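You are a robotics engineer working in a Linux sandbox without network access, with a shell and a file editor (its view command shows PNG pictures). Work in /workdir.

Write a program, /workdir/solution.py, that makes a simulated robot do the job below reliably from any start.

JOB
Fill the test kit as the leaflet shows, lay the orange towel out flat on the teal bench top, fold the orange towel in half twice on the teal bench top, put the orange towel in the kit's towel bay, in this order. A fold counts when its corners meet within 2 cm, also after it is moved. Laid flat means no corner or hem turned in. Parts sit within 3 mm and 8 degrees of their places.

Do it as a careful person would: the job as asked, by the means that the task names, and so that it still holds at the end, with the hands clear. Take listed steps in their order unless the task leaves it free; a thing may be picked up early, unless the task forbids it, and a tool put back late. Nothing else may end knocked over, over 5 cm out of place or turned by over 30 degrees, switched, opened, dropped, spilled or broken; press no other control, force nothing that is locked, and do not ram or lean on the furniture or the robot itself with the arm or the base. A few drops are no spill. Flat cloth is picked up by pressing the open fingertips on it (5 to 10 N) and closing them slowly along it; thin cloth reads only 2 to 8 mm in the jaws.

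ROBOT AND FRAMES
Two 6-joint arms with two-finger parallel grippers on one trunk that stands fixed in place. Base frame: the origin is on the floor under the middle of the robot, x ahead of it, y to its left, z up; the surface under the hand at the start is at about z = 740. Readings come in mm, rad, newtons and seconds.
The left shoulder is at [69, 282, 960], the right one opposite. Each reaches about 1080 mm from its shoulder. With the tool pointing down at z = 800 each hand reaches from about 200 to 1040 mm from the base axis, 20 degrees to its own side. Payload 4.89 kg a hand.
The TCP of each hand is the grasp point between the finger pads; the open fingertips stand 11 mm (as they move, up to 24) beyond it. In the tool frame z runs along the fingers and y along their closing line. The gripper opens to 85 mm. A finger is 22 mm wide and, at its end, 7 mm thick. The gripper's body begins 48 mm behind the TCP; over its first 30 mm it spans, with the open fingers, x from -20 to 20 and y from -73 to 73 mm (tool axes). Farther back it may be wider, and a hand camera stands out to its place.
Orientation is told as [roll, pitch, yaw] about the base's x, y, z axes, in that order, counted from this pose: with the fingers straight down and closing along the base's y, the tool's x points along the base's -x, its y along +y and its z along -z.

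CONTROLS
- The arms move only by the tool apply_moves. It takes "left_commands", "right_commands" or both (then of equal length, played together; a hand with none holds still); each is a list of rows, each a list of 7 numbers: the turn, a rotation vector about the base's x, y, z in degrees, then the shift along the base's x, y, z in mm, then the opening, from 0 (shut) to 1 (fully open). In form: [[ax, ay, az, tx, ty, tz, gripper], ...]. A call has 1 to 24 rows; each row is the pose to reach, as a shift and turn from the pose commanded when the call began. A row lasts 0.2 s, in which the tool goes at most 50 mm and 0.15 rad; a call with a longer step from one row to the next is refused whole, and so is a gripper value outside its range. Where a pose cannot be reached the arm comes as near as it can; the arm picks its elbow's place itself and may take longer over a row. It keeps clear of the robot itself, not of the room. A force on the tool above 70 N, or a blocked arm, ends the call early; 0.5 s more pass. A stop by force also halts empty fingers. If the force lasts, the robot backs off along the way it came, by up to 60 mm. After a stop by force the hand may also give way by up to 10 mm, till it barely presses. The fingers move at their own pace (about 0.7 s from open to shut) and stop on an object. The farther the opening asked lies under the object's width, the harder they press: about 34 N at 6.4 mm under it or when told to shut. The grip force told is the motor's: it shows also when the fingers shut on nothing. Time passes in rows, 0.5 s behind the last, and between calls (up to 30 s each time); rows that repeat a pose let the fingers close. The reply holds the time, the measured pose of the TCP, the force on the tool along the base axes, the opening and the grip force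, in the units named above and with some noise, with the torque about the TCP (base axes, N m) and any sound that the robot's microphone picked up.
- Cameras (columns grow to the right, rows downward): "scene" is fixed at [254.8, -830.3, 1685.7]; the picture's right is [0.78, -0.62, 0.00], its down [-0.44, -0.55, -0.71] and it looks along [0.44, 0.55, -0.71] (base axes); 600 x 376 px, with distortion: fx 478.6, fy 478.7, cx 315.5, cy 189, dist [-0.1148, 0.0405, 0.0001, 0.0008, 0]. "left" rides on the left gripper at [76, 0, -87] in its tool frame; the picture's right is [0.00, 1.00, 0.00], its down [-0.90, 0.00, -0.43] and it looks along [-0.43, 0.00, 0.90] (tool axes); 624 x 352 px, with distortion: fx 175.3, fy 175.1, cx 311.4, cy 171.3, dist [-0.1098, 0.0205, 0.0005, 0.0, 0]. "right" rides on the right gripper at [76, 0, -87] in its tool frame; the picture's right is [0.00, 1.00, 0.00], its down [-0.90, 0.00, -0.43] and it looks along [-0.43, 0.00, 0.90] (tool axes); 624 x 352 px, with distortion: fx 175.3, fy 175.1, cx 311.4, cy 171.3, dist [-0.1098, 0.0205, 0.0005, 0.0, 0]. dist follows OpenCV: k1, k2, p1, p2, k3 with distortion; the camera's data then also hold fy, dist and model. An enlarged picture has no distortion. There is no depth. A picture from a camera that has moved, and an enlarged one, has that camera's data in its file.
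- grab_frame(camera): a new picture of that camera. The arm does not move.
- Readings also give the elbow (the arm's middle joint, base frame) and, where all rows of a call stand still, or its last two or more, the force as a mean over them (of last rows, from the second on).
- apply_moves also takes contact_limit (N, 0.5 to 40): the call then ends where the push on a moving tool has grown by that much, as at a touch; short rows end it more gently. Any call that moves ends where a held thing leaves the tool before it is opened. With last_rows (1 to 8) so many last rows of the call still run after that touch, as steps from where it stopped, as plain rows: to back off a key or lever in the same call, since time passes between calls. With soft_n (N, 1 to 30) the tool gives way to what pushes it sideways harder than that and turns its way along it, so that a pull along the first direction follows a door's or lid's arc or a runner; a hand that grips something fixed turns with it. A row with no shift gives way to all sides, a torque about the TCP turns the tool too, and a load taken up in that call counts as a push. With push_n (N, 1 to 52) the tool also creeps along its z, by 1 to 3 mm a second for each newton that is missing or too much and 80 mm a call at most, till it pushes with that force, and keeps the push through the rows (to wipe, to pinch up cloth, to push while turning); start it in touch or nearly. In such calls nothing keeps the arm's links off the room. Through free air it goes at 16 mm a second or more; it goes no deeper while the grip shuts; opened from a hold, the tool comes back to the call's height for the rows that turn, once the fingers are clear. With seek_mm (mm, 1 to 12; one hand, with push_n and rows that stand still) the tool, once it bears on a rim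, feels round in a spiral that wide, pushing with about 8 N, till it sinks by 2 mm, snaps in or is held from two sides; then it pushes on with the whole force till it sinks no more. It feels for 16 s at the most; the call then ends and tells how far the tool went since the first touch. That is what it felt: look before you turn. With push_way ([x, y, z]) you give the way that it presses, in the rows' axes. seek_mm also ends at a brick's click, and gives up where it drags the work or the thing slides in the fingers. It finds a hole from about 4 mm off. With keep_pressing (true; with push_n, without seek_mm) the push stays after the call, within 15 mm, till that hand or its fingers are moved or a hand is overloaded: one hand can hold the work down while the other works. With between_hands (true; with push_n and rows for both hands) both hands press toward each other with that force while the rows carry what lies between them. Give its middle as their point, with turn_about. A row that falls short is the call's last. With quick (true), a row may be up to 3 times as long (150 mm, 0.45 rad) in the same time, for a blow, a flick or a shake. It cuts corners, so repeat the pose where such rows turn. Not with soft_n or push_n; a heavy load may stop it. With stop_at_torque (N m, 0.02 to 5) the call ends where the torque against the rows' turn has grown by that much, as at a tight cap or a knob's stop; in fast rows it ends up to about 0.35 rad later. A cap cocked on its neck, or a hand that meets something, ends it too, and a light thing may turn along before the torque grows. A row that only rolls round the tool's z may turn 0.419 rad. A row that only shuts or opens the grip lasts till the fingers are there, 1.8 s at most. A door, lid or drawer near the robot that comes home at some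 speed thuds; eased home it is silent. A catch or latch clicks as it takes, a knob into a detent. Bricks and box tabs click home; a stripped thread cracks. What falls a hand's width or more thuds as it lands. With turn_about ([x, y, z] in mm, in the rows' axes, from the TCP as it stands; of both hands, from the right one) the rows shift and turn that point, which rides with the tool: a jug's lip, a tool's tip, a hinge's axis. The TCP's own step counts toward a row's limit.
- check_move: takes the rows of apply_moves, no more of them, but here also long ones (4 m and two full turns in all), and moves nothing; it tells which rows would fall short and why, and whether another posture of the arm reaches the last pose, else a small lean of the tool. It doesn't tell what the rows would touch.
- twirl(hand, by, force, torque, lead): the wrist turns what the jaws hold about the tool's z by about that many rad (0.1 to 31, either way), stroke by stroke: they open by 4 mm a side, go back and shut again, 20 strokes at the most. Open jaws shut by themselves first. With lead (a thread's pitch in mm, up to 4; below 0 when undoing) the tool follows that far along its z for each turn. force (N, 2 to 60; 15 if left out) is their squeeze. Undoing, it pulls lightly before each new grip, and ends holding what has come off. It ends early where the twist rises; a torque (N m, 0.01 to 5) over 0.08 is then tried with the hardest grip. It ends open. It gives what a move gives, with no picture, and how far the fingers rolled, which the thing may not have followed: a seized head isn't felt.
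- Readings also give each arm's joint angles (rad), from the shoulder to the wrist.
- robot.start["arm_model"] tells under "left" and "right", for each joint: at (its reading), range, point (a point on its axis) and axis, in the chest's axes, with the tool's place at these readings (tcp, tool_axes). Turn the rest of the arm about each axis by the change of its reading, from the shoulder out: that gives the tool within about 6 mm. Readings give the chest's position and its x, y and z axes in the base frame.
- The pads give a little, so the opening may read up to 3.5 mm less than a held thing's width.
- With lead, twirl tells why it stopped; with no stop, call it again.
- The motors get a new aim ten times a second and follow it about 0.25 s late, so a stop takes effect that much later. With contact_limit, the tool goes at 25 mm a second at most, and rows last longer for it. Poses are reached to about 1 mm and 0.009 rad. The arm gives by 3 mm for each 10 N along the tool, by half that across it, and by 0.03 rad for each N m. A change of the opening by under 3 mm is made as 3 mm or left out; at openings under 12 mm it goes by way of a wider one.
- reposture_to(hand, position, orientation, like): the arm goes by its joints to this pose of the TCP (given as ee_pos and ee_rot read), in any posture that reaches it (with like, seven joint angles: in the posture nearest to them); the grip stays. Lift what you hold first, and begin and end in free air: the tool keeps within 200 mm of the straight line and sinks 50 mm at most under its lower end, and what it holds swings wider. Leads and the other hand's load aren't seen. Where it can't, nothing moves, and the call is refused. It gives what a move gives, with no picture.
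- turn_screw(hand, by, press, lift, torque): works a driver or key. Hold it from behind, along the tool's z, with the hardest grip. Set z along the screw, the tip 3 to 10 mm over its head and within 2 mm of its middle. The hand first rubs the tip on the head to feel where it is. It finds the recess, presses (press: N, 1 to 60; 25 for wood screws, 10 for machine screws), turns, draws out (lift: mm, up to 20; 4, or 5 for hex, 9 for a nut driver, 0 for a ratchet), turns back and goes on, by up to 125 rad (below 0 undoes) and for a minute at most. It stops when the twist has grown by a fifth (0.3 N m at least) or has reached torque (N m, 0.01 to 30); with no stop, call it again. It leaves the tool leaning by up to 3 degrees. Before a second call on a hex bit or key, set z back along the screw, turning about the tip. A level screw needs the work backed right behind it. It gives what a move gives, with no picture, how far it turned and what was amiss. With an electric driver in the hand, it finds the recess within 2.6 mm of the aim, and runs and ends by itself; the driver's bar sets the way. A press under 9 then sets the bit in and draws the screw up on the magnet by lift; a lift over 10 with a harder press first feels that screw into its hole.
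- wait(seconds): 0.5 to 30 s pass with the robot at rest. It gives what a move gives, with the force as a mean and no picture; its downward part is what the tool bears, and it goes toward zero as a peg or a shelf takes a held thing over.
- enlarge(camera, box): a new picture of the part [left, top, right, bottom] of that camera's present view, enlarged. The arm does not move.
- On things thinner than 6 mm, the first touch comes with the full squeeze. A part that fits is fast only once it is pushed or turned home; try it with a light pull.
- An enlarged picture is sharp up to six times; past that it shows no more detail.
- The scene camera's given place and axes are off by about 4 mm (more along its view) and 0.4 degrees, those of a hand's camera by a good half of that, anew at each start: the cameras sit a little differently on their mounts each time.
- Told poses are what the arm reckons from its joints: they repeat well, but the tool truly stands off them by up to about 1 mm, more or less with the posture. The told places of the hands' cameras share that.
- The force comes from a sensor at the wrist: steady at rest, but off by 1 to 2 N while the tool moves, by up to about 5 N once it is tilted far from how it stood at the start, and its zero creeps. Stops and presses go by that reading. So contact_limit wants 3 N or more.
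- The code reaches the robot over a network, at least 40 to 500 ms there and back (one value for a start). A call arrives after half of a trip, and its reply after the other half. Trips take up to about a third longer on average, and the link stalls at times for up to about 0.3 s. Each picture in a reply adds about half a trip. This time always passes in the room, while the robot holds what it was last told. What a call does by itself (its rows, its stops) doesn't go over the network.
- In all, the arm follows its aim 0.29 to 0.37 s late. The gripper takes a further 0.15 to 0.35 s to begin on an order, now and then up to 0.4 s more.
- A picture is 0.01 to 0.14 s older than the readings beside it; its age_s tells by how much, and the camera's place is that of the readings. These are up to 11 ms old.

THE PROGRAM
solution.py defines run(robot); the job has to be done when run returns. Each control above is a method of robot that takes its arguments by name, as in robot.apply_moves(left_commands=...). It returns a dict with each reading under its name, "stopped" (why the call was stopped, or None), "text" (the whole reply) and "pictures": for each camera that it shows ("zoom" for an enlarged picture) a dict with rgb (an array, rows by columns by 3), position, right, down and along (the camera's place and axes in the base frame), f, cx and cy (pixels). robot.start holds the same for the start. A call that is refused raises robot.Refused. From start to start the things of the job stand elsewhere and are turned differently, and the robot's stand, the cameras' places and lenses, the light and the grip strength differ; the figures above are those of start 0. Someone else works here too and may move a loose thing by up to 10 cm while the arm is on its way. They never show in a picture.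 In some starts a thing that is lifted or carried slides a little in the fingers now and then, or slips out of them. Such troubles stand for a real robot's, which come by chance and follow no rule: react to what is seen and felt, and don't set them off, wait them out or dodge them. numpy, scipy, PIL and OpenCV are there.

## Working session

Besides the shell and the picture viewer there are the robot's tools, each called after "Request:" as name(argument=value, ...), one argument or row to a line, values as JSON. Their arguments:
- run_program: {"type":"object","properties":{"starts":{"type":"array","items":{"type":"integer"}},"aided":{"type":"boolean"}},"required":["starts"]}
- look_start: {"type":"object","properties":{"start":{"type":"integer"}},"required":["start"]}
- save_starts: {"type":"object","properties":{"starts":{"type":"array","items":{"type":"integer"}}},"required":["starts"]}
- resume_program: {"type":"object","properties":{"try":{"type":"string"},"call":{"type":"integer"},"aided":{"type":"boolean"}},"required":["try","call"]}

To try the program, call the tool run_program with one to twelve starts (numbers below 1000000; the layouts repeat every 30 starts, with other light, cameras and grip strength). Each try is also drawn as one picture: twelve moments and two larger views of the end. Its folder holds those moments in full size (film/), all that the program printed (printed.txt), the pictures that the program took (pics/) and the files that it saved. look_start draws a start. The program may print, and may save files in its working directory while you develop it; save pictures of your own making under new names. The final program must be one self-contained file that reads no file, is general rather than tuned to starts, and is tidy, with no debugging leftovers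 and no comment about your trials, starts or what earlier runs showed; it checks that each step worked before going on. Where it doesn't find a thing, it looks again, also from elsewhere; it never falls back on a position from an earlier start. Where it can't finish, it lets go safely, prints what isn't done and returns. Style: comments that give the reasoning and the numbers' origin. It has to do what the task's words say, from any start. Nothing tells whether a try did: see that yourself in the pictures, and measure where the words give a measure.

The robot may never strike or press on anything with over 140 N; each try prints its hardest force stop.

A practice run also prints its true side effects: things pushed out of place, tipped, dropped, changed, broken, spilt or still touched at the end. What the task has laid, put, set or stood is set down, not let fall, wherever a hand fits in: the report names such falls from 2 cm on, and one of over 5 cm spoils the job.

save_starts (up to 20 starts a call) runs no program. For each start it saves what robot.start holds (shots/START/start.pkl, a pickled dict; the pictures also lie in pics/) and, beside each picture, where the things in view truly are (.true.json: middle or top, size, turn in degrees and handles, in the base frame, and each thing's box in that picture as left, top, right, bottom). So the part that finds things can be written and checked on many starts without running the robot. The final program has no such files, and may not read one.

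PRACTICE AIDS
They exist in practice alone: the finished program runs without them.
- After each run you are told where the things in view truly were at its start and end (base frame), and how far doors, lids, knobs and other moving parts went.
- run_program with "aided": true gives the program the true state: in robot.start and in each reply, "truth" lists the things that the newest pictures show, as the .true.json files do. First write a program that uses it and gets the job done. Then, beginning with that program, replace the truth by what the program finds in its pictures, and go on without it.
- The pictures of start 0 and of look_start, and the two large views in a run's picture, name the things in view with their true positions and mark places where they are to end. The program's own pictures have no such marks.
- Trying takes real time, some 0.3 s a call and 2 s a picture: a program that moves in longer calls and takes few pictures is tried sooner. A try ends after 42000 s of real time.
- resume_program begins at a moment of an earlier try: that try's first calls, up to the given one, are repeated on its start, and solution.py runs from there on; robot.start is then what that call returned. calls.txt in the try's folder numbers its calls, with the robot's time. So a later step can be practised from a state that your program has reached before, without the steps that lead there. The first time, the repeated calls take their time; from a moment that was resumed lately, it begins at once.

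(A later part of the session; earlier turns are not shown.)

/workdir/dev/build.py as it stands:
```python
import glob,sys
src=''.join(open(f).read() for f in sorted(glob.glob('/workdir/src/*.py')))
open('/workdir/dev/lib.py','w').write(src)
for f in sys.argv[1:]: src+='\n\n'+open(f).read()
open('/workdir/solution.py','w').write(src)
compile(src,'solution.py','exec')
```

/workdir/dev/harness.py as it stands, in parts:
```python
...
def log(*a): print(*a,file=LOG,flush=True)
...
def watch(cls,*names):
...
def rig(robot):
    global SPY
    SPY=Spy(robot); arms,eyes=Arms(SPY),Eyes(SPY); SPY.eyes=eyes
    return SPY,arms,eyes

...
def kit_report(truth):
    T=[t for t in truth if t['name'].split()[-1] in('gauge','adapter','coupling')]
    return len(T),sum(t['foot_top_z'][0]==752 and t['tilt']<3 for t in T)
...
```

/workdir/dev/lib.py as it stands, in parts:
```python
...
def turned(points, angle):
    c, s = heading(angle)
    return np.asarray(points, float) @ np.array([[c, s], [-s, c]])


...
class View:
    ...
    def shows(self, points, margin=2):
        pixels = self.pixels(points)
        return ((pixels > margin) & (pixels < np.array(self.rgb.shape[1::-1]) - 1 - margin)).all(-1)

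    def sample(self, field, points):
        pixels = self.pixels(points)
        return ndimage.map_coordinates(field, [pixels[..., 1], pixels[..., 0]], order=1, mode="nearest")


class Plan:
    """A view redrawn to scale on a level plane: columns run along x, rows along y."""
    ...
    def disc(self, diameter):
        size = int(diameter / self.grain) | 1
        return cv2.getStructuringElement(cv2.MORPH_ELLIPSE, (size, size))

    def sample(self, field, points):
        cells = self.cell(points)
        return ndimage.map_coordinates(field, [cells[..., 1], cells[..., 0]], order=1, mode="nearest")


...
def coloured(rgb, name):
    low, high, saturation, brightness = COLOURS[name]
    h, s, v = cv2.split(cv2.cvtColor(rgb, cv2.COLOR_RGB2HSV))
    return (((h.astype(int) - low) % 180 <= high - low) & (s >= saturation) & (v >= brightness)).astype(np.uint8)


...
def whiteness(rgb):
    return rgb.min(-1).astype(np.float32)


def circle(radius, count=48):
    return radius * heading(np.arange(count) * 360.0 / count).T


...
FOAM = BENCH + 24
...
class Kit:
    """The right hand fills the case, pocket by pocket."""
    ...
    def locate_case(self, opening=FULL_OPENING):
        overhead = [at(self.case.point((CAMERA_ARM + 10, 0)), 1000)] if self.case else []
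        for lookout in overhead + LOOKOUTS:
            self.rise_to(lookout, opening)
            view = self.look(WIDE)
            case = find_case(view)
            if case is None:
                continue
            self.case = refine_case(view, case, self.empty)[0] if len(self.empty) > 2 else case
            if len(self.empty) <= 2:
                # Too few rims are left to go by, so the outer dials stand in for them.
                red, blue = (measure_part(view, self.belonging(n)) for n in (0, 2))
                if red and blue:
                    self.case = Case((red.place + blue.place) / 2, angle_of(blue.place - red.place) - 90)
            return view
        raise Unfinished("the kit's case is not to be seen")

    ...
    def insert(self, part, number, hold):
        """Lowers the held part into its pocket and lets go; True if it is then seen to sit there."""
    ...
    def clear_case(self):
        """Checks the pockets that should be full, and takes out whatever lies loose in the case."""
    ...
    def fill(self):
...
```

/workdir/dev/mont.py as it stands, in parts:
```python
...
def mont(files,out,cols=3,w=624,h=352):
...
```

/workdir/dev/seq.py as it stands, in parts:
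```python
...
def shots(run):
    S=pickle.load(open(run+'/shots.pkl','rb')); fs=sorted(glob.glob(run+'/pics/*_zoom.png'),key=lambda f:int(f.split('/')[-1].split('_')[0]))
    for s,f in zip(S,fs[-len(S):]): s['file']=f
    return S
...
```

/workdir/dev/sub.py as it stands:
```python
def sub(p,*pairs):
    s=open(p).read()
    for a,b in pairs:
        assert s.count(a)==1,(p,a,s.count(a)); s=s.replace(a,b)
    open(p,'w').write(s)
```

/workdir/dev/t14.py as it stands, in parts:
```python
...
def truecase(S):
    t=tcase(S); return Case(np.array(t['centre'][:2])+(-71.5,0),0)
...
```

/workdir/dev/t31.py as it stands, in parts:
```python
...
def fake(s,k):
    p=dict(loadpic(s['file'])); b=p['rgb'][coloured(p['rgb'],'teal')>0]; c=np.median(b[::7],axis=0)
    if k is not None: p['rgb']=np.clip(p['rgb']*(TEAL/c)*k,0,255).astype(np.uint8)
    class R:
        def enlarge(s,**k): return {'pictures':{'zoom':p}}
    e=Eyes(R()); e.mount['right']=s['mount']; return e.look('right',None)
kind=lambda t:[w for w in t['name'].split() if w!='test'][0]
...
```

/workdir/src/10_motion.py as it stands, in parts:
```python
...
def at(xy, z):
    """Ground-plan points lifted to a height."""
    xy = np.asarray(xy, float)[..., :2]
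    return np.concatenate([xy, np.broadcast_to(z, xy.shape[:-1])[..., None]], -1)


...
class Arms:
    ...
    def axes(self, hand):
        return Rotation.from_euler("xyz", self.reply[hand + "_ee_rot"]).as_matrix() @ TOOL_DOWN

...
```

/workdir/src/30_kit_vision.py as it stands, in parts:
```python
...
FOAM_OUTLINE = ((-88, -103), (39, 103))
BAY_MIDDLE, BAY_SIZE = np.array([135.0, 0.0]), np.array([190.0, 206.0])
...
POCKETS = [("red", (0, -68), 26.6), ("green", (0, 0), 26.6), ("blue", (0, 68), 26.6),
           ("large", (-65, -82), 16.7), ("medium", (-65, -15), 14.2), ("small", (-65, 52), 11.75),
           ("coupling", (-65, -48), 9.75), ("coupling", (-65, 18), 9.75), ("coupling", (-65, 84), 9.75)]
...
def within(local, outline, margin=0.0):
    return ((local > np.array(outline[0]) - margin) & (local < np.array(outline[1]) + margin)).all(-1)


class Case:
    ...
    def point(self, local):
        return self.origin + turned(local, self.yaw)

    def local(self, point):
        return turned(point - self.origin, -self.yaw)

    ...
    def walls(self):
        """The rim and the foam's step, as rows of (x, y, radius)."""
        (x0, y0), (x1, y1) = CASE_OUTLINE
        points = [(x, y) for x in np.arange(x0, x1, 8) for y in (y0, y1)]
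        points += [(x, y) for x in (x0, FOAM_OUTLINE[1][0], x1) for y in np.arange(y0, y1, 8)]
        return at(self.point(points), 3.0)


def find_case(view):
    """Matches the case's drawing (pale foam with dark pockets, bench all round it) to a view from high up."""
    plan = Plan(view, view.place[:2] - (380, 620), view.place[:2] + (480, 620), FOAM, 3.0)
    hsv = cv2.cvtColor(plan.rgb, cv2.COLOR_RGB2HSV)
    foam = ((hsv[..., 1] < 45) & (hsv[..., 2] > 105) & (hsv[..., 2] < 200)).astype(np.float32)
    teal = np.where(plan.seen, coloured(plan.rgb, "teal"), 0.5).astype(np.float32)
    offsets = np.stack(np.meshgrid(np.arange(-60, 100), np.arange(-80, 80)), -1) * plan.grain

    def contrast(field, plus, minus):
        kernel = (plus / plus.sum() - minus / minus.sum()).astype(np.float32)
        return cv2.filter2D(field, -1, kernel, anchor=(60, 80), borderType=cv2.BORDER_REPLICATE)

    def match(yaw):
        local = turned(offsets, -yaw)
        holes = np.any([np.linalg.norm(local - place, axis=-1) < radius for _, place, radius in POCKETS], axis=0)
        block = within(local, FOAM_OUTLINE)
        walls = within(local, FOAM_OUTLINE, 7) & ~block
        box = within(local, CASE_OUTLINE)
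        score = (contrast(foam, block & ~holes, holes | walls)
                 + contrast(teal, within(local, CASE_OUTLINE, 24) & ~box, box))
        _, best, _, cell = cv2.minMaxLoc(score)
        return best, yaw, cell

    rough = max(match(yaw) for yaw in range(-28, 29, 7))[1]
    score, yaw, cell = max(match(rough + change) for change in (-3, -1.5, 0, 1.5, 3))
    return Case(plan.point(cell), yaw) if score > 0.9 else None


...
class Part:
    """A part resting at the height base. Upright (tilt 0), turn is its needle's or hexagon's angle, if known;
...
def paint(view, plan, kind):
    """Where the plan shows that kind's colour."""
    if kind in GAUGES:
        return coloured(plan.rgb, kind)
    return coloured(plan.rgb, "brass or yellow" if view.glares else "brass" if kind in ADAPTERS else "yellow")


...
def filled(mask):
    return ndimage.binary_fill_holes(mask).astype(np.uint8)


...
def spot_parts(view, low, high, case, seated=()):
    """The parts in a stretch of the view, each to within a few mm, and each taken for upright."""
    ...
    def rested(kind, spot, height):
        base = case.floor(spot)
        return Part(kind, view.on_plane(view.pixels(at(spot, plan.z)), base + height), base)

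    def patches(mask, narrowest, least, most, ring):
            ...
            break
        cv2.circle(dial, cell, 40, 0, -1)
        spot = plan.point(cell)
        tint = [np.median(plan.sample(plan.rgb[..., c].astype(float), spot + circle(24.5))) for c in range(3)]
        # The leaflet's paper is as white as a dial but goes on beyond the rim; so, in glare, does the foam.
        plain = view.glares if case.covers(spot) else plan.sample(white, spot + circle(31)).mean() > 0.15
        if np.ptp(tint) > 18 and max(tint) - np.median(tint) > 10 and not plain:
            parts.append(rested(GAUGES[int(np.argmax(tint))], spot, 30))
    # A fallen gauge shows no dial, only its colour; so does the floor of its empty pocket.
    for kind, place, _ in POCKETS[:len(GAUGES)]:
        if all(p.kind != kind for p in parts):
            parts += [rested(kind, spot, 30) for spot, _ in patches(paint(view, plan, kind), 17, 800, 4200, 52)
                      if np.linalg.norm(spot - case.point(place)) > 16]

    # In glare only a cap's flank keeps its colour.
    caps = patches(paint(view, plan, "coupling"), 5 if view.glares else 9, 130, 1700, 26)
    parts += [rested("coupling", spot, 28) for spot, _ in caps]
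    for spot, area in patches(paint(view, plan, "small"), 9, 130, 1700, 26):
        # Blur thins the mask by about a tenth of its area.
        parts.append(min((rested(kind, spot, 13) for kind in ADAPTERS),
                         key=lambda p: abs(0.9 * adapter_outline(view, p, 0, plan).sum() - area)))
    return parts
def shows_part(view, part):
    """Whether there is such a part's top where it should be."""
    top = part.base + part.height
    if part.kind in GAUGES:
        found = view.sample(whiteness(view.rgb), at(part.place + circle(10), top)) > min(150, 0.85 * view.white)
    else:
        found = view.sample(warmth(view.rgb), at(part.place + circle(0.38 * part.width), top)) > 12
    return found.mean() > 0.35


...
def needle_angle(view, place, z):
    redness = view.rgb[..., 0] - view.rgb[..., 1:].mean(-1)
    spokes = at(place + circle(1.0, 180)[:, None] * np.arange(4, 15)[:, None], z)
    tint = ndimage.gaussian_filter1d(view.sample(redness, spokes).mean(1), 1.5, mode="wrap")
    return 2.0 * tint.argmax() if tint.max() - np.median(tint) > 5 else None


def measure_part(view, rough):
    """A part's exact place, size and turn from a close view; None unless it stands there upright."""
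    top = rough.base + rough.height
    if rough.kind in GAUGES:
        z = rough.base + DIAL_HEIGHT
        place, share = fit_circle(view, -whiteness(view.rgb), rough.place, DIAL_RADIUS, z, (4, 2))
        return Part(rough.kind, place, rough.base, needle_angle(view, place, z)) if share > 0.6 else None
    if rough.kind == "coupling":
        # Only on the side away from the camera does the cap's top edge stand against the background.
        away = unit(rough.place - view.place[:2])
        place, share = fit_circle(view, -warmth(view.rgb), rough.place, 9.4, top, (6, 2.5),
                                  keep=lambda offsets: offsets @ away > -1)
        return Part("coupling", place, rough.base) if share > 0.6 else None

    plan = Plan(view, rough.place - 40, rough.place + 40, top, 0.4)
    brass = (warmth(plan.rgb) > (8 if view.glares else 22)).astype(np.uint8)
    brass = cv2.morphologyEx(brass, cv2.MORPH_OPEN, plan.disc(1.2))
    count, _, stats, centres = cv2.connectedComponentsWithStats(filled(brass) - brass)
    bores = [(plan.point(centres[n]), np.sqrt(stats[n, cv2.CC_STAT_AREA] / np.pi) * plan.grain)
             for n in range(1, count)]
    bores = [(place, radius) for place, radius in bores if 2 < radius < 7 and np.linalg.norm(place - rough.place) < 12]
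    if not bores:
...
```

View /workdir/out/a.png

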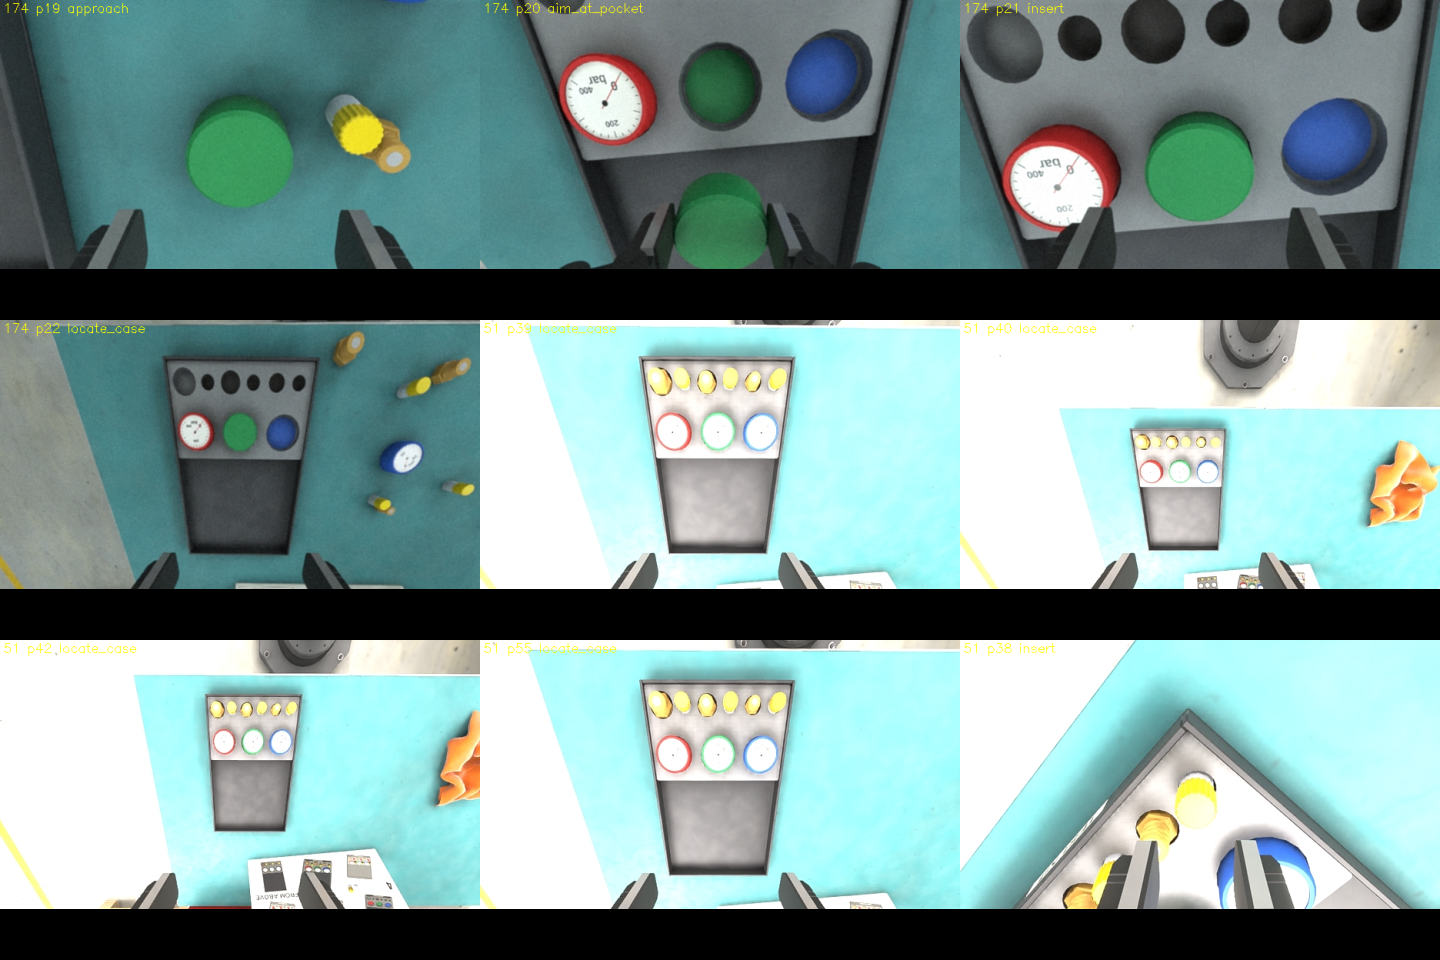

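```bash
cd /workdir; python3 - <<'E'
import sys; sys.path.insert(0,'dev')
from sub import sub
sub('src/30_kit_vision.py',
('''def find_case(view):
    """Matches the case's drawing (pale foam with dark pockets, bench all round it) to a view from high up."""
''','''def find_case(view, empty):
    """Matches the case's drawing (pale foam, dark walls and empty pockets, bench all round) to a view from high up."""
'''),
('''        holes = np.any([np.linalg.norm(local - place, axis=-1) < radius for _, place, radius in POCKETS], axis=0)
        block = within(local, FOAM_OUTLINE)
''','''        holes = np.array([np.linalg.norm(local - place, axis=-1) < radius for _, place, radius in POCKETS])
        block = within(local, FOAM_OUTLINE)
'''),
('''        score = (contrast(foam, block & ~holes, holes | walls)
''','''        score = (contrast(foam, block & ~holes.any(0), holes[empty].any(0) | walls)
'''),
('''    return Case(plan.point(cell), yaw) if score > 0.9 else None
''','''    SCORE.append(score)
    return Case(plan.point(cell), yaw) if score > 0.9 else None
'''))
sub('src/40_kit.py',('case = find_case(view)','case = find_case(view, self.empty)'))
E
python3 dev/build.py; cat dev/seq.py | head -30; cat > dev/t33.py <<'E'
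"""find_case scores, old (all pockets dark) against new, and areas of the gauge pockets' colour"""
import sys; sys.path.insert(0,'/workdir/dev')
from t31 import *
import lib; lib.SCORE=[]
def job(a):
    run,k=a; S=shots(run); out=[]
    for n,s in enumerate(S):
        if s['tag']!='locate_case': continue
        T=[t for t in s['truth'] if t['name']=='test kit case']
        if not T: continue
        v=fake(s,k); o=np.array(T[0]['centre'][:2])+turned((-71.5,0),T[0]['yaw']+90); true=Case(o,T[0]['yaw']+90)
        full=[t['centre'][:2] for t in s['truth'] if t['name'].split()[-1] in('gauge','adapter','coupling') and t['foot_top_z'][0]==752]
        empty=[i for i,p in enumerate(POCKETS) if not any(np.linalg.norm(true.point(p[1])-f)<8 for f in full)]
        r=[]
        for e in (list(range(9)),empty):
            c=find_case(v,e); r+=[lib.SCORE[-1],np.nan if c is None else np.linalg.norm(c.point(BAY_MIDDLE)-true.point(BAY_MIDDLE))]
        out.append((run[-3:]+f'p{n}',len(empty),*r))
    return out
if __name__=='__main__':
    runs=sorted(glob.glob('runs/031_*'))
    with Pool(2) as pool:
      for a in sys.argv[1:]:
        k=None if a=='real' else float(a[1:])*np.array({'w':(1.12,1,.9),'n':(1,1,1),'c':(.9,1,1.1)}[a[0]])
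        R=sum(pool.map(job,[(r,k) for r in (runs if k is None else runs[:4])]),[])
        for name,sel in (('empty',lambda e:e==9),('part',lambda e:0<e<9),('full',lambda e:e==0)):
            A=np.array([r[2:] for r in R if sel(r[1])])
            if len(A): print(a,name,len(A),'old',np.percentile(A[:,0],[0,20,50]).round(2),'err',np.nanmax(A[:,1],initial=0).round(1),'new',np.percentile(A[:,2],[0,20,50]).round(2),'err',np.nanmax(A[:,3],initial=0).round(1),flush=True)
E
time python3 dev/t33.py real w1.35 n1.7 n2.1
```

```text
import sys,glob,pickle,re; sys.path.insert(0,'/workdir/dev')
from cam import loadpic; from lib import *; from mont import mont
def shots(run):
    S=pickle.load(open(run+'/shots.pkl','rb')); fs=sorted(glob.glob(run+'/pics/*_zoom.png'),key=lambda f:int(f.split('/')[-1].split('_')[0]))
    for s,f in zip(S,fs[-len(S):]): s['file']=f
    return S
def view(s):
    p=loadpic(s['file']); b=p['rgb'][coloured(p['rgb'],'teal')>0]
    return View(p,s['mount'],TEAL/np.median(b[::7],axis=0) if len(b)>20000 else 1.0)
def corners(s):
    t=[t for t in s['truth'] if t['name']=='orange towel']; return np.array(t[0]['own_corners'],float) if t else None
def pinches(run):
    out={}; n=0
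    for l in open(run+'/log.txt'):
        m=re.match(r'\s+#\d+ pic(\d+)',l)
        if m: n=int(m[1])
        m=re.match(r'pinch \(?(\{.*?\})',l)
        if m: out.setdefault(n,[]).append(eval(m[1]))
    return out
def tile(s,P=(),half=240,size=300,label=''):
    v=view(s); C=corners(s); sh=find_towel(v)
    c=(sh.outline.min(0)+sh.outline.max(0))/2 if sh else v.place[:2]
    pl=Plan(v,c-half,c+half,742,2*half/size); im=np.ascontiguousarray(pl.rgb[::-1,:,::-1])
    px=lambda p:(int(pl.cell(p)[0]),int(im.shape[0]-1-pl.cell(p)[1]))
    if C is not None:
        for k,p in enumerate(C): cv2.circle(im,px(p),2,(255,0,0),-1); cv2.putText(im,str(k),px(p),0,0.45,(255,255,255),1)
    for d in P:
        for h,p in d.items(): cv2.circle(im,px(np.array(p)),5,(0,255,255) if h=='left' else (0,255,0),1)
    cv2.putText(im,label,(2,12),0,0.4,(0,255,255),1)
    return im
real empty 13 old [1.78 1.81 1.82] err 7.1 new [1.78 1.81 1.82] err 7.1
real part 5 old [1.23 1.42 1.63] err 6.1 new [1.29 1.47 1.62] err 6.1
real full 29 old [0.54 0.8  1.07] err 5.7 new [0.59 1.1  1.19] err 7.3
w1.35 empty 4 old [1.8  1.8  1.83] err 7.1 new [1.8  1.8  1.83] err 7.1
w1.35 part 2 old [1.18 1.22 1.28] err 6.1 new [1.3  1.34 1.4 ] err 6.1
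w1.35 full 8 old [0.91 0.99 1.05] err 4.9 new [1.13 1.16 1.2 ] err 4.9
n1.7 empty 4 old [1.8  1.81 1.83] err 7.1 new [1.8  1.81 1.83] err 7.1
n1.7 part 2 old [0.91 0.96 1.04] err 6.1 new [1.29 1.33 1.4 ] err 6.1
n1.7 full 8 old [0.82 0.82 0.83] err 2.5 new [1.12 1.15 1.19] err 4.9
n2.1 empty 4 old [1.65 1.74 1.8 ] err 7.1 new [1.65 1.74 1.8 ] err 7.1
n2.1 part 2 old [0.87 0.93 1.01] err 0.7 new [1.26 1.31 1.38] err 5.7
n2.1 full 8 old [0.78 0.79 0.8 ] err 0.0 new [1.14 1.16 1.18] err 4.9
real	0m43.603s
user	1m18.557s
sys	0m1.182s
```

```bash
cd /workdir; cat > dev/t34.py <<'E'
import sys; sys.path.insert(0,'/workdir/dev')
from t31 import *
import lib; lib.SCORE=[]
ims=[]
for run,ns in (('runs/031_start51',(0,39,40,42)),('runs/031_start172',None)):
    S=shots(run)
    for n in ns or [[n for n,s in enumerate(S) if s['tag']=='locate_case'][-1]]:
        view=fake(S[n],None); find_case(view,[] if n else list(range(9)))
        plan = Plan(view, view.place[:2] - (380, 320), view.place[:2] + (380, 320), FOAM, 3.0)
        hsv = cv2.cvtColor(plan.rgb, cv2.COLOR_RGB2HSV)
        foam = ((hsv[..., 1] < 45) & (hsv[..., 2] > 105) & (hsv[..., 2] < 200))
        print(n,view.white,lib.SCORE[-1])
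        ims+=[plan.rgb[...,::-1].copy(),np.dstack([coloured(plan.rgb,'teal')*255,foam*255,plan.seen*90]).astype(np.uint8)]
mont(ims,'/workdir/out/a.png',4,300,256)
E
python3 dev/t34.py
```

```text
0 134.39189189189187 1.8379764556884766
39 108.09782608695652 0.9922056198120117
40 112.37288135593221 1.135927438735962
42 123.54037267080746 1.2690740823745728
44 228.6206896551724 1.118210792541504
```

View /workdir/out/a.png

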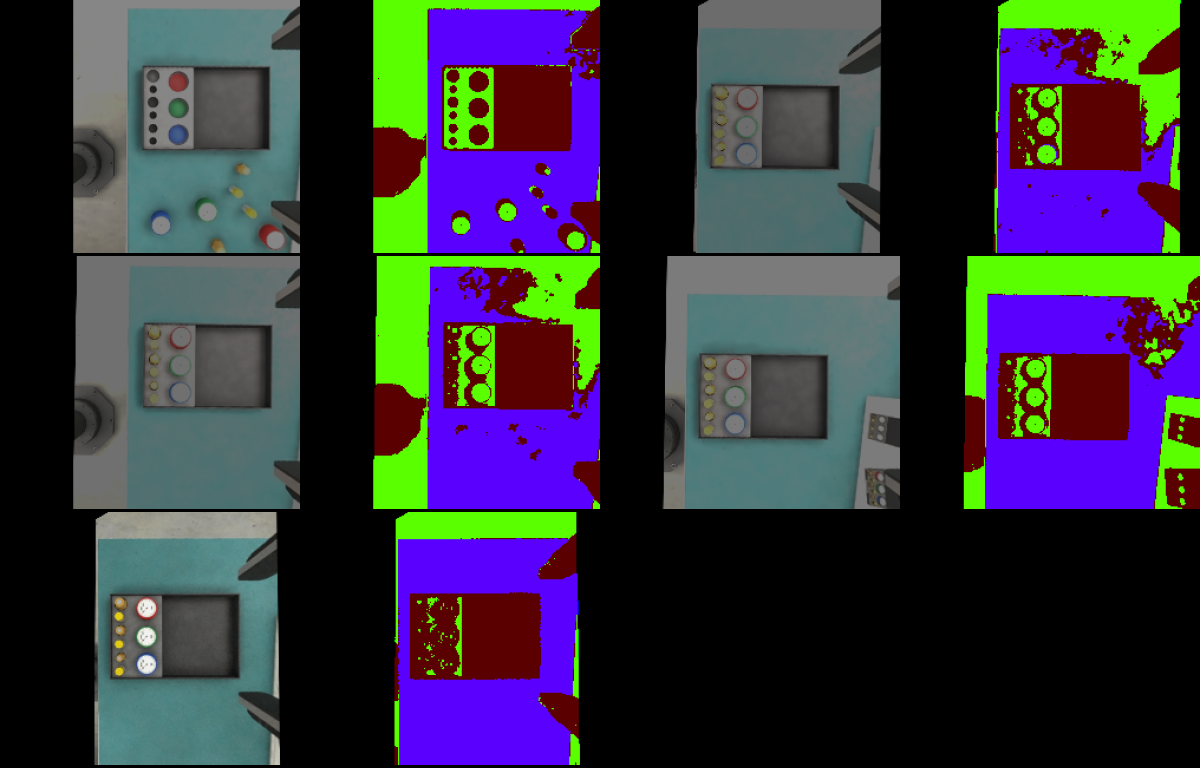

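```bash
cd /workdir; python3 - <<'E'
import sys; sys.path.insert(0,'dev')
from sub import sub
sub('src/30_kit_vision.py',
('''    hsv = cv2.cvtColor(plan.rgb, cv2.COLOR_RGB2HSV)
    foam = ((hsv[..., 1] < 45) & (hsv[..., 2] > 105) & (hsv[..., 2] < 200)).astype(np.float32)
    teal = np.where(plan.seen, coloured(plan.rgb, "teal"), 0.5).astype(np.float32)
''','''    # Green exceeds red by 50 on the bench, by 15 in glare. Foam reads 85 (shaded) to 140, the walls under 60.
    teal = np.clip((plan.rgb[..., 1].astype(np.float32) - plan.rgb[..., 0] - 4) / 14, 0, 1)
    foam = np.clip((whiteness(plan.rgb) - 60) / 35, 0, 1) * (1 - teal)
    teal[~plan.seen] = 0.5
'''))
E
python3 dev/build.py; python3 dev/t33.py real n0.5 c1.2 w1.35 c1.6 w1.7 n2.1; cat > dev/t35.py <<'E'
import sys; sys.path.insert(0,'/workdir/dev')
from t31 import *
import lib; lib.SCORE=[]
def job(run):
    S=shots(run); case=truecase(S); out=[]
    for n,s in enumerate(S):
        if s['tag'] not in('observe','measure_bench','survey'): continue
        v=fake(s,None)
        if v.place[2]<1050: continue
        c=find_case(v,[] if s['tag']!='survey' else list(range(9)))
        out.append((run[-3:],n,round(lib.SCORE[-1],2),round(float(v.shows(case.walls()*(1,1,0)+(0,0,764)).mean()),1),c and round(float(np.linalg.norm(c.origin-case.origin)))))
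    return out
if __name__=='__main__':
    with Pool(2) as pool: R=sum(pool.map(job,sorted(glob.glob('runs/031_*'))[:8]),[])
    print('no case in view',np.percentile([r[2] for r in R if r[3]<.1],[50,90,100]))
    print('wrong',[r for r in R if r[4] and r[4]>15])
    print('right',np.percentile([r[2] for r in R if r[4] is not None and r[4]<=15],[0,10,50]))
E
python3 dev/t35.py
```

```text
real empty 13 old [1.66 1.68 1.75] err 6.8 new [1.66 1.68 1.75] err 6.8
real part 5 old [1.29 1.37 1.58] err 3.9 new [1.67 1.67 1.68] err 3.9
real full 29 old [1.   1.21 1.24] err 9.5 new [1.22 1.57 1.59] err 9.1
n0.5 empty 4 old [1.67 1.71 1.75] err 6.8 new [1.67 1.71 1.75] err 6.8
n0.5 part 2 old [1.29 1.31 1.33] err 3.9 new [1.67 1.67 1.67] err 3.9
n0.5 full 8 old [1.22 1.24 1.28] err 4.1 new [1.54 1.57 1.58] err 5.3
c1.2 empty 4 old [1.67 1.72 1.76] err 6.8 new [1.67 1.72 1.76] err 6.8
c1.2 part 2 old [1.29 1.31 1.34] err 3.9 new [1.67 1.67 1.67] err 3.9
c1.2 full 8 old [1.22 1.23 1.24] err 4.1 new [1.56 1.58 1.6 ] err 5.3
w1.35 empty 4 old [1.67 1.72 1.76] err 6.8 new [1.67 1.72 1.76] err 6.8
w1.35 part 2 old [1.28 1.3  1.33] err 3.9 new [1.67 1.67 1.67] err 3.9
w1.35 full 8 old [1.21 1.22 1.23] err 4.1 new [1.57 1.6  1.61] err 5.3
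c1.6 empty 4 old [0.49 0.61 0.71] err 6.8 new [0.49 0.61 0.71] err 6.8
c1.6 part 2 old [0.58 0.59 0.61] err 0.0 new [0.9  0.92 0.96] err 1.1
c1.6 full 8 old [0.57 0.61 0.66] err 4.1 new [0.96 1.   1.04] err 5.3
w1.7 empty 4 old [1.67 1.72 1.77] err 6.8 new [1.67 1.72 1.77] err 6.8
w1.7 part 2 old [1.27 1.29 1.32] err 3.9 new [1.67 1.67 1.67] err 3.9
w1.7 full 8 old [1.21 1.21 1.23] err 4.1 new [1.58 1.6  1.61] err 5.3
n2.1 empty 4 old [1.66 1.72 1.77] err 6.8 new [1.66 1.72 1.77] err 6.8
n2.1 part 2 old [1.27 1.29 1.32] err 3.9 new [1.68 1.68 1.68] err 3.9
n2.1 full 8 old [1.21 1.21 1.22] err 4.1 new [1.58 1.6  1.61] err 5.3
no case in view [0.845 0.912 0.99 ]
wrong [('122', 62, 0.95, 0.2, 728), ('122', 65, 0.93, 0.0, 772), ('151', 41, 0.92, 0.6, 17), ('151', 42, 0.95, 0.6, 18), ('151', 43, 0.94, 0.2, 726), ('151', 44, 0.91, 0.0, 788), ('151', 46, 0.91, 0.0, 771), ('172', 32, 0.97, 0.1, 496), ('172', 40, 0.94, 0.3, 677), ('172', 41, 0.99, 0.0, 786), ('172', 43, 0.94, 0.1, 743)]
right [1.03 1.27 1.49]
```

```bash
cd /workdir; python3 - <<'E'
import sys; sys.path.insert(0,'dev')
from sub import sub
sub('src/30_kit_vision.py',
('''    # Green exceeds red by 50 on the bench, by 15 in glare. Foam reads 85 (shaded) to 140, the walls under 60.
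    teal = np.clip((plan.rgb[..., 1].astype(np.float32) - plan.rgb[..., 0] - 4) / 14, 0, 1)
''','''    # This greenness is 54 on the bench, 15 in glare, and about zero on grey under any cast of the light.
    teal = np.clip((plan.rgb @ np.float32([-1, 2, -1]) - 4) / 14, 0, 1)
    # The foam reads 85 (shaded) to 140, the walls under 60.
'''),
('''if score > 0.9 else None''','''if score > 1.15 else None'''))
E
python3 dev/build.py; python3 dev/t33.py real n0.5 c1.6 w1.7 n2.1 c2.1;python3 dev/t35.py
```

```text
real empty 13 old [1.5  1.64 1.69] err 6.8 new [1.5  1.64 1.69] err 6.8
real part 5 old [1.28 1.36 1.52] err 3.9 new [1.58 1.62 1.63] err 3.9
real full 29 old [0.96 1.19 1.21] err 7.3 new [1.07 1.5  1.53] err 7.3
n0.5 empty 4 old [1.51 1.59 1.69] err 6.8 new [1.51 1.59 1.69] err 6.8
n0.5 part 2 old [1.37 1.38 1.38] err 3.9 new [1.59 1.6  1.62] err 3.9
n0.5 full 8 old [1.2  1.24 1.33] err 5.3 new [1.45 1.49 1.52] err 5.3
c1.6 empty 4 old [1.51 1.61 1.71] err 6.8 new [1.51 1.61 1.71] err 6.8
c1.6 part 2 old [1.27 1.28 1.3 ] err 3.9 new [1.63 1.64 1.64] err 3.9
c1.6 full 8 old [1.16 1.19 1.2 ] err 5.3 new [1.51 1.52 1.55] err 5.3
w1.7 empty 4 old [1.69 1.72 1.76] err 6.8 new [1.69 1.72 1.76] err 6.8
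w1.7 part 2 old [1.26 1.28 1.31] err 3.9 new [1.64 1.64 1.65] err 3.9
w1.7 full 8 old [1.16 1.18 1.19] err 5.3 new [1.52 1.53 1.56] err 5.3
n2.1 empty 4 old [1.69 1.73 1.77] err 6.8 new [1.69 1.73 1.77] err 6.8
n2.1 part 2 old [1.25 1.27 1.31] err 3.9 new [1.64 1.64 1.66] err 3.9
n2.1 full 8 old [1.15 1.16 1.18] err 5.3 new [1.52 1.53 1.55] err 5.3
c2.1 empty 4 old [1.58 1.6  1.66] err 6.8 new [1.58 1.6  1.66] err 6.8
c2.1 part 2 old [1.11 1.12 1.14] err 1.1 new [1.43 1.45 1.48] err 3.9
c2.1 full 8 old [1.11 1.11 1.13] err 5.3 new [1.46 1.48 1.5 ] err 5.3
no case in view [0.625 0.72  0.74 ]
wrong []
right [1.18  1.266 1.46 ]
```

```bash
cd /workdir; python3 - <<'E'
import sys; sys.path.insert(0,'dev')
from sub import sub
sub('src/30_kit_vision.py',
('''    SCORE.append(score)
    return Case(plan.point(cell), yaw) if score > 1.15 else None''','''    # A perfect match would score 2; the case scores 1.1 to 1.8, anything else in the room under 0.8.
    return Case(plan.point(cell), yaw) if score > 0.95 else None'''),
('''        return Part(rough.kind, place, rough.base, needle_angle(view, place, z)) if share > 0.6 else None
''','''        part = Part(rough.kind, place, rough.base, needle_angle(view, place, z))
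        return part if share > 0.6 and shows_part(view, part) else None
'''),
('''        return Part("coupling", place, rough.base) if share > 0.6 else None
''','''        part = Part("coupling", place, rough.base)
        return part if share > 0.6 and shows_part(view, part) else None
'''),
('''    """Whether there is such a part's top where it should be."""''','''    """Whether there is such a part's top where it should be, and not its underside."""'''))
E
python3 dev/build.py; cat > dev/t36.py <<'E'
"""areas of the gauge pockets' colour; measure_part on all insert pictures"""
import sys; sys.path.insert(0,'/workdir/dev')
from t31 import *
def job(a):
    run,k=a; S=shots(run); out=[]; ins=[]
    for n,s in enumerate(S):
        T=[t for t in s['truth'] if t['name']=='test kit case']
        if not T or s['tag'] not in('locate_case','insert'): continue
        v=fake(s,k); o=np.array(T[0]['centre'][:2])+turned((-71.5,0),T[0]['yaw']+90); true=Case(o,T[0]['yaw']+90)
        full=[t for t in s['truth'] if t['name'].split()[-1] in('gauge','adapter','coupling') and t['foot_top_z'][0]==752]
        if s['tag']=='insert':
            tcp=(v.place+v.axes[2]*160)[:2]
            if full:
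                t=min(full,key=lambda t:np.linalg.norm(t['centre'][:2]-tcp)); q=measure_part(v,Part(kind(t),t['centre'][:2],752))
                ins.append(None if q and np.linalg.norm(q.place-t['centre'][:2])<3.5 else f'{run[-3:]}p{n}{kind(t)[:3]}')
            continue
        plan=Plan(v,o-150,o+150,770,1.0)
        for kd,place,_ in POCKETS[:3]:
            m=cv2.morphologyEx(filled(cv2.morphologyEx(paint(v,plan,kd),cv2.MORPH_CLOSE,plan.disc(3))),cv2.MORPH_OPEN,plan.disc(17))
            _,_,st,c=cv2.connectedComponentsWithStats(m)
            t=[t for t in full if kind(t)==kd]
            for p,ar in zip(plan.point(c[1:]),st[1:,4]):
                if np.linalg.norm(p-true.point(place))<16: out.append(('empty' if not t else 'flip' if t[0]['tilt']>90 else 'full',ar))
    return out,ins
if __name__=='__main__':
    runs=sorted(glob.glob('runs/031_*'))
    with Pool(2) as pool:
      for a in sys.argv[1:]:
        k=None if a=='real' else float(a[1:])*np.array({'w':(1.12,1,.9),'n':(1,1,1),'c':(.9,1,1.1)}[a[0]])
        Z=pool.map(job,[(r,k) for r in (runs if k is None else runs[:4])]); R=sum((z[0] for z in Z),[]); I=sum((z[1] for z in Z),[])
        print(a,{w:np.percentile([r[1] for r in R if r[0]==w] or [0],[0,50,100]).tolist() for w in('empty','flip','full')},'insert',len(I),[i for i in I if i],flush=True)
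E
python3 dev/t36.py real n0.55 w1.35 c1.6 n2.1; python3 dev/t31.py real n0.55 w1.5 n2.0
```

```text
real {'empty': [1412.0, 1559.0, 1627.0], 'flip': [2258.0, 2265.0, 2272.0], 'full': [2170.0, 2368.0, 2484.0]} insert 101 ['174p21gre']
n0.55 {'empty': [1410.0, 1571.0, 1642.0], 'flip': [0.0, 0.0, 0.0], 'full': [2222.0, 2359.0, 2474.0]} insert 36 ['122p6red', '122p12blu', '151p12blu', '159p6red', '159p9gre', '172p9gre', '172p12blu']
w1.35 {'empty': [1410.0, 1572.0, 1634.0], 'flip': [0.0, 0.0, 0.0], 'full': [2222.0, 2360.5, 2467.0]} insert 36 ['122p18med']
c1.6 {'empty': [1401.0, 1550.0, 1780.0], 'flip': [0.0, 0.0, 0.0], 'full': [2150.0, 2366.0, 2490.0]} insert 36 []
n2.1 {'empty': [1423.0, 1576.5, 1626.0], 'flip': [0.0, 0.0, 0.0], 'full': [2228.0, 2344.5, 2449.0]} insert 36 []
real survey 216 miss {} false {} close 266 bad 0 [] err 0.83 turn 1.8/5
n0.55 survey 72 miss {} false {} close 80 bad 0 [] err 0.77 turn 1.8/4
w1.5 survey 72 miss {} false {'coupling': 24, 'small': 18, 'medium': 6} close 80 bad 0 [] err 0.79 turn 1.4/3
n2.0 survey 72 miss {} false {'coupling': 24, 'small': 19, 'medium': 5} close 80 bad 0 [] err 0.82 turn 1.7/5
```

```bash
cd /workdir; python3 - <<'E'
import sys; sys.path.insert(0,'dev')
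from sub import sub
sub('src/30_kit_vision.py',
('''        found = view.sample(whiteness(view.rgb), at(part.place + circle(10), top)) > min(150, 0.85 * view.white)
''','''        paleness = whiteness(view.rgb) - np.maximum(0.7 * view.rgb.max(-1), 90)
        found = view.sample(paleness, at(part.place + circle(10), top)) > 0
'''),
('''    # A fallen gauge shows no dial, only its colour; so does the floor of its empty pocket.
''','''    # A fallen gauge shows no dial, only 2200 mm2 of its colour; the floor of its empty pocket shows 1600.
'''),
('''            parts += [rested(kind, spot, 30) for spot, _ in patches(paint(view, plan, kind), 17, 800, 4200, 52)
                      if np.linalg.norm(spot - case.point(place)) > 16]
''','''            parts += [rested(kind, spot, 30) for spot, area in patches(paint(view, plan, kind), 17, 800, 4200, 52)
                      if np.linalg.norm(spot - case.point(place)) > 16 or area > 1950]
'''))
E
python3 dev/build.py; python3 dev/t36.py real n0.55 n2.1; python3 dev/t31.py real n0.55 n2.0; cat > dev/t37.py <<'E'
"""strays reported in all overhead case pictures"""
import sys; sys.path.insert(0,'/workdir/dev')
from t31 import *
def job(run):
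    S=shots(run); out=[]; k=0
    for n,s in enumerate(S):
        T=[t for t in s['truth'] if t['name']=='test kit case']
        if not T or s['tag']!='locate_case': continue
        v=fake(s,None); o=np.array(T[0]['centre'][:2])+turned((-71.5,0),T[0]['yaw']+90); true=Case(o,T[0]['yaw']+90)
        full=[t['centre'][:2] for t in s['truth'] if t['name'].split()[-1] in('gauge','adapter','coupling') and t['foot_top_z'][0]==752 and t['tilt']<5]
        empty=[i for i,p in enumerate(POCKETS) if not any(np.linalg.norm(true.point(p[1])-f)<8 for f in full)]
        seated=[Part(p[0],true.point(p[1]),752) for i,p in enumerate(POCKETS) if i not in empty]
        if not s['mount'].any(): continue
        k+=1
        st=[(p.kind,true.local(p.place).round().tolist()) for p in spot_parts(v,o-150,o+(280,150),true,seated) if p.base!=740]
        gone=[p.kind for p in seated if not shows_part(v,p)]
        if st or gone: out.append((run[5:],n,st,gone))
    return k,out
if __name__=='__main__':
    with Pool(2) as pool: R=pool.map(job,sorted(glob.glob('runs/03[01]_*')+glob.glob('runs/029_*')))
    print(sum(r[0] for r in R))
    for r in sum((r[1] for r in R),[]): print(r)
E
python3 dev/t37.py; python3 - <<'E'
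import sys; sys.path.insert(0,'/workdir/dev')
from seq import *
print(shots('runs/031_start174')[20]['mount'].round(5).tolist())
E
grep -n "" runs/031_start174/calls.txt | sed -n '60,80p' | cut -c1-100; cat dev/rs.py
```

```text
real {'empty': [1412.0, 1559.0, 1627.0], 'flip': [2258.0, 2265.0, 2272.0], 'full': [2170.0, 2368.0, 2484.0]} insert 101 ['174p21gre']
n0.55 {'empty': [1410.0, 1571.0, 1642.0], 'flip': [0.0, 0.0, 0.0], 'full': [2222.0, 2359.0, 2474.0]} insert 36 []
n2.1 {'empty': [1423.0, 1576.5, 1626.0], 'flip': [0.0, 0.0, 0.0], 'full': [2228.0, 2344.5, 2449.0]} insert 36 []
real survey 216 miss {} false {} close 266 bad 0 [] err 0.83 turn 1.8/5
n0.55 survey 72 miss {} false {} close 80 bad 0 [] err 0.77 turn 1.8/4
n2.0 survey 72 miss {} false {'coupling': 24, 'small': 19, 'medium': 5} close 80 bad 0 [] err 0.82 turn 1.7/5
102
('029_start122', 5, [('red', [137.0, -44.0])], [])
('029_start123', 11, [('blue', [73.0, 50.0])], [])
('031_start174', 22, [('green', [-1.0, -1.0])], [])
('031_start174', 28, [('green', [-0.0, -1.0])], [])
('031_start51', 41, [('green', [-41.0, 26.0])], [])
[0.06017, 0.187, -0.30811, 0.00456, 0.00462, 0.00308]
60:60 107.6 s apply_moves
61:61 107.9 s enlarge
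62:62 111.2 s apply_moves
63:63 111.4 s enlarge
64:64 114.3 s apply_moves
65:65 114.6 s enlarge
66:66 116.3 s apply_moves
67:67 118.2 s apply_moves
68:68 120.5 s apply_moves
69:69 123.2 s apply_moves
70:70 123.5 s enlarge
71:71 125.2 s apply_moves
72:72 127.0 s apply_moves
73:73 128.7 s apply_moves
74:74 138.3 s apply_moves
75:75 140.1 s apply_moves
76:76 141.4 s apply_moves
77:77 141.7 s enlarge
78:78 143.8 s apply_moves
79:79 144.0 s enlarge
80:80 148.2 s apply_moves
def resumed(robot,mount,case,front,near,leading):
    global TOUCH,PRESS,T,spy,arms,eyes
    TOUCH=(18,0,22); PRESS=6
    spy,arms,eyes=rig(robot); eyes.mount['right']=np.array(mount)
    watch(Towel,'observe','spread','drag','pinch','set_down','wipe_corner','first_fold','second_fold','push_to_edge','take_edge','stow')
    def peek(self,tag,box=[162,40,462,250]):
        old=spy.tag; spy.tag='peek '+tag; eyes.look('left',box); spy.tag=old; print(tag,arms.position('left').round(),rel(),arms.width('left'))
    Towel.peek=peek
    kit=Kit(arms,eyes); kit.case=Case(*case)
    T=Towel(arms,eyes,kit); T.front=front; T.last_seen=np.array(near,float); T.leading=np.array(leading,float)
def rel():
    C=spy.towel()
    return None if C is None else ((C-[0,0,740]).astype(int).tolist(),'gap',round(float(max(np.linalg.norm(a-b) for a in C for b in C))))
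def see():
    sh=T.observe(); q=Quad(sh)
    m=('share',round(sh.share,3),'sides',q.lengths.round(),'blunt',q.blunt.round(),'rag',round(float(q.ragged)),'edge',round(T.left_edge),'over',round(q.middles[:,1].max()-T.left_edge),rel()); log(*m); print(*m)
    return sh,q
M31=[1.671,-1.407,-4.330,0.000183,0.000125,-0.001691]
```

```bash
cd /workdir; cat > dev/x18.py <<'E'
def run(robot):
    spy,arms,eyes=rig(robot); spy.cap=600
    watch(Kit,'survey','approach','take','aim_at_pocket','insert','locate_case','clear_spot','examine','set_aside','fetch','quarter_turn','stand_up','clear_case','feel_top')
    eyes.mount['right']=np.array([0.06017, 0.187, -0.30811, 0.00456, 0.00462, 0.00308])
    kit=Kit(arms,eyes); kit.empty=list(range(1,9)); kit.case=Case((437,-396),0)
    Kit.calibrate=lambda self:self.clear_case()
    try: kit.fill(); print('full',kit_report(spy.truth))
    except Exception: log(traceback.format_exc()); print('ERR',traceback.format_exc()[-400:])
E
python3 dev/build.py dev/harness.py dev/x18.py
```

```text
(no output)
```

Request:
resume_program(
  try="031_start174",
  call=77,
  aided=true,
)

```text
start 174: the program ran to its end; ended at 509 s after 197 calls; force stops 0; side effects: none; picture: runs/032_start174/film.png
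truly, at the start (base frame, mm): blue test gauge middle [478.0, -119.0, 755.0], turned 145.0 degrees; green test gauge middle [703.0, -165.0, 755.0], turned -103.0 degrees; red test gauge middle [634.0, 53.0, 755.0], turned 87.0 degrees; small test adapter middle [571.0, -114.0, 756.0], turned -166.0 degrees; test coupling middle [529.0, 2.0, 758.0], turned 83.0 degrees; medium test adapter middle [360.0, -94.0, 756.0], turned 47.0 degrees; test coupling middle [555.0, -160.0, 758.0], turned 51.0 degrees; large test adapter middle [335.0, -246.0, 756.0], turned 175.0 degrees; test coupling middle [381.0, -142.0, 758.0], turned 54.0 degrees; orange towel middle [508.0, 194.0, 756.0], its own corners [[560.0, 216.0, 741.0], [606.0, 147.0, 752.0], [403.0, 174.0, 741.0], [533.0, 277.0, 758.0]], 32% lying open; teal bench top top [650.0, -70.0, 740.0], turned -90.0 degrees; kit's towel bay top [572.0, -395.0, 744.0], turned -90.0 degrees; test kit case middle [508.0, -395.0, 754.0], turned -90.0 degrees; test kit leaflet middle [877.0, -199.0, 873.0], turned -91.0 degrees
truly, at the end (base frame, mm): blue test gauge middle [439.0, -331.0, 767.0], turned -93.0 degrees; green test gauge middle [440.0, -397.0, 767.0], turned -90.0 degrees; red test gauge middle [438.0, -467.0, 767.0], turned -88.0 degrees; small test adapter middle [374.0, -345.0, 768.0], turned -150.0 degrees; test coupling middle [375.0, -312.0, 770.0], turned 83.0 degrees; medium test adapter middle [374.0, -413.0, 768.0], turned 30.0 degrees; test coupling middle [374.0, -379.0, 770.0], turned 16.0 degrees; large test adapter middle [374.0, -479.0, 768.0], turned 149.0 degrees; test coupling middle [374.0, -444.0, 770.0], turned 58.0 degrees; orange towel middle [508.0, 194.0, 756.0], its own corners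 [[560.0, 216.0, 741.0], [606.0, 147.0, 752.0], [403.0, 174.0, 741.0], [533.0, 277.0, 758.0]], 32% lying open; teal bench top top [650.0, -70.0, 740.0], turned -90.0 degrees; kit's towel bay top [574.0, -399.0, 744.0], turned -91.0 degrees; test kit case middle [510.0, -399.0, 754.0], turned -91.0 degrees; test kit leaflet middle [877.0, -199.0, 873.0], turned -91.0 degrees
full (9, 9)
```

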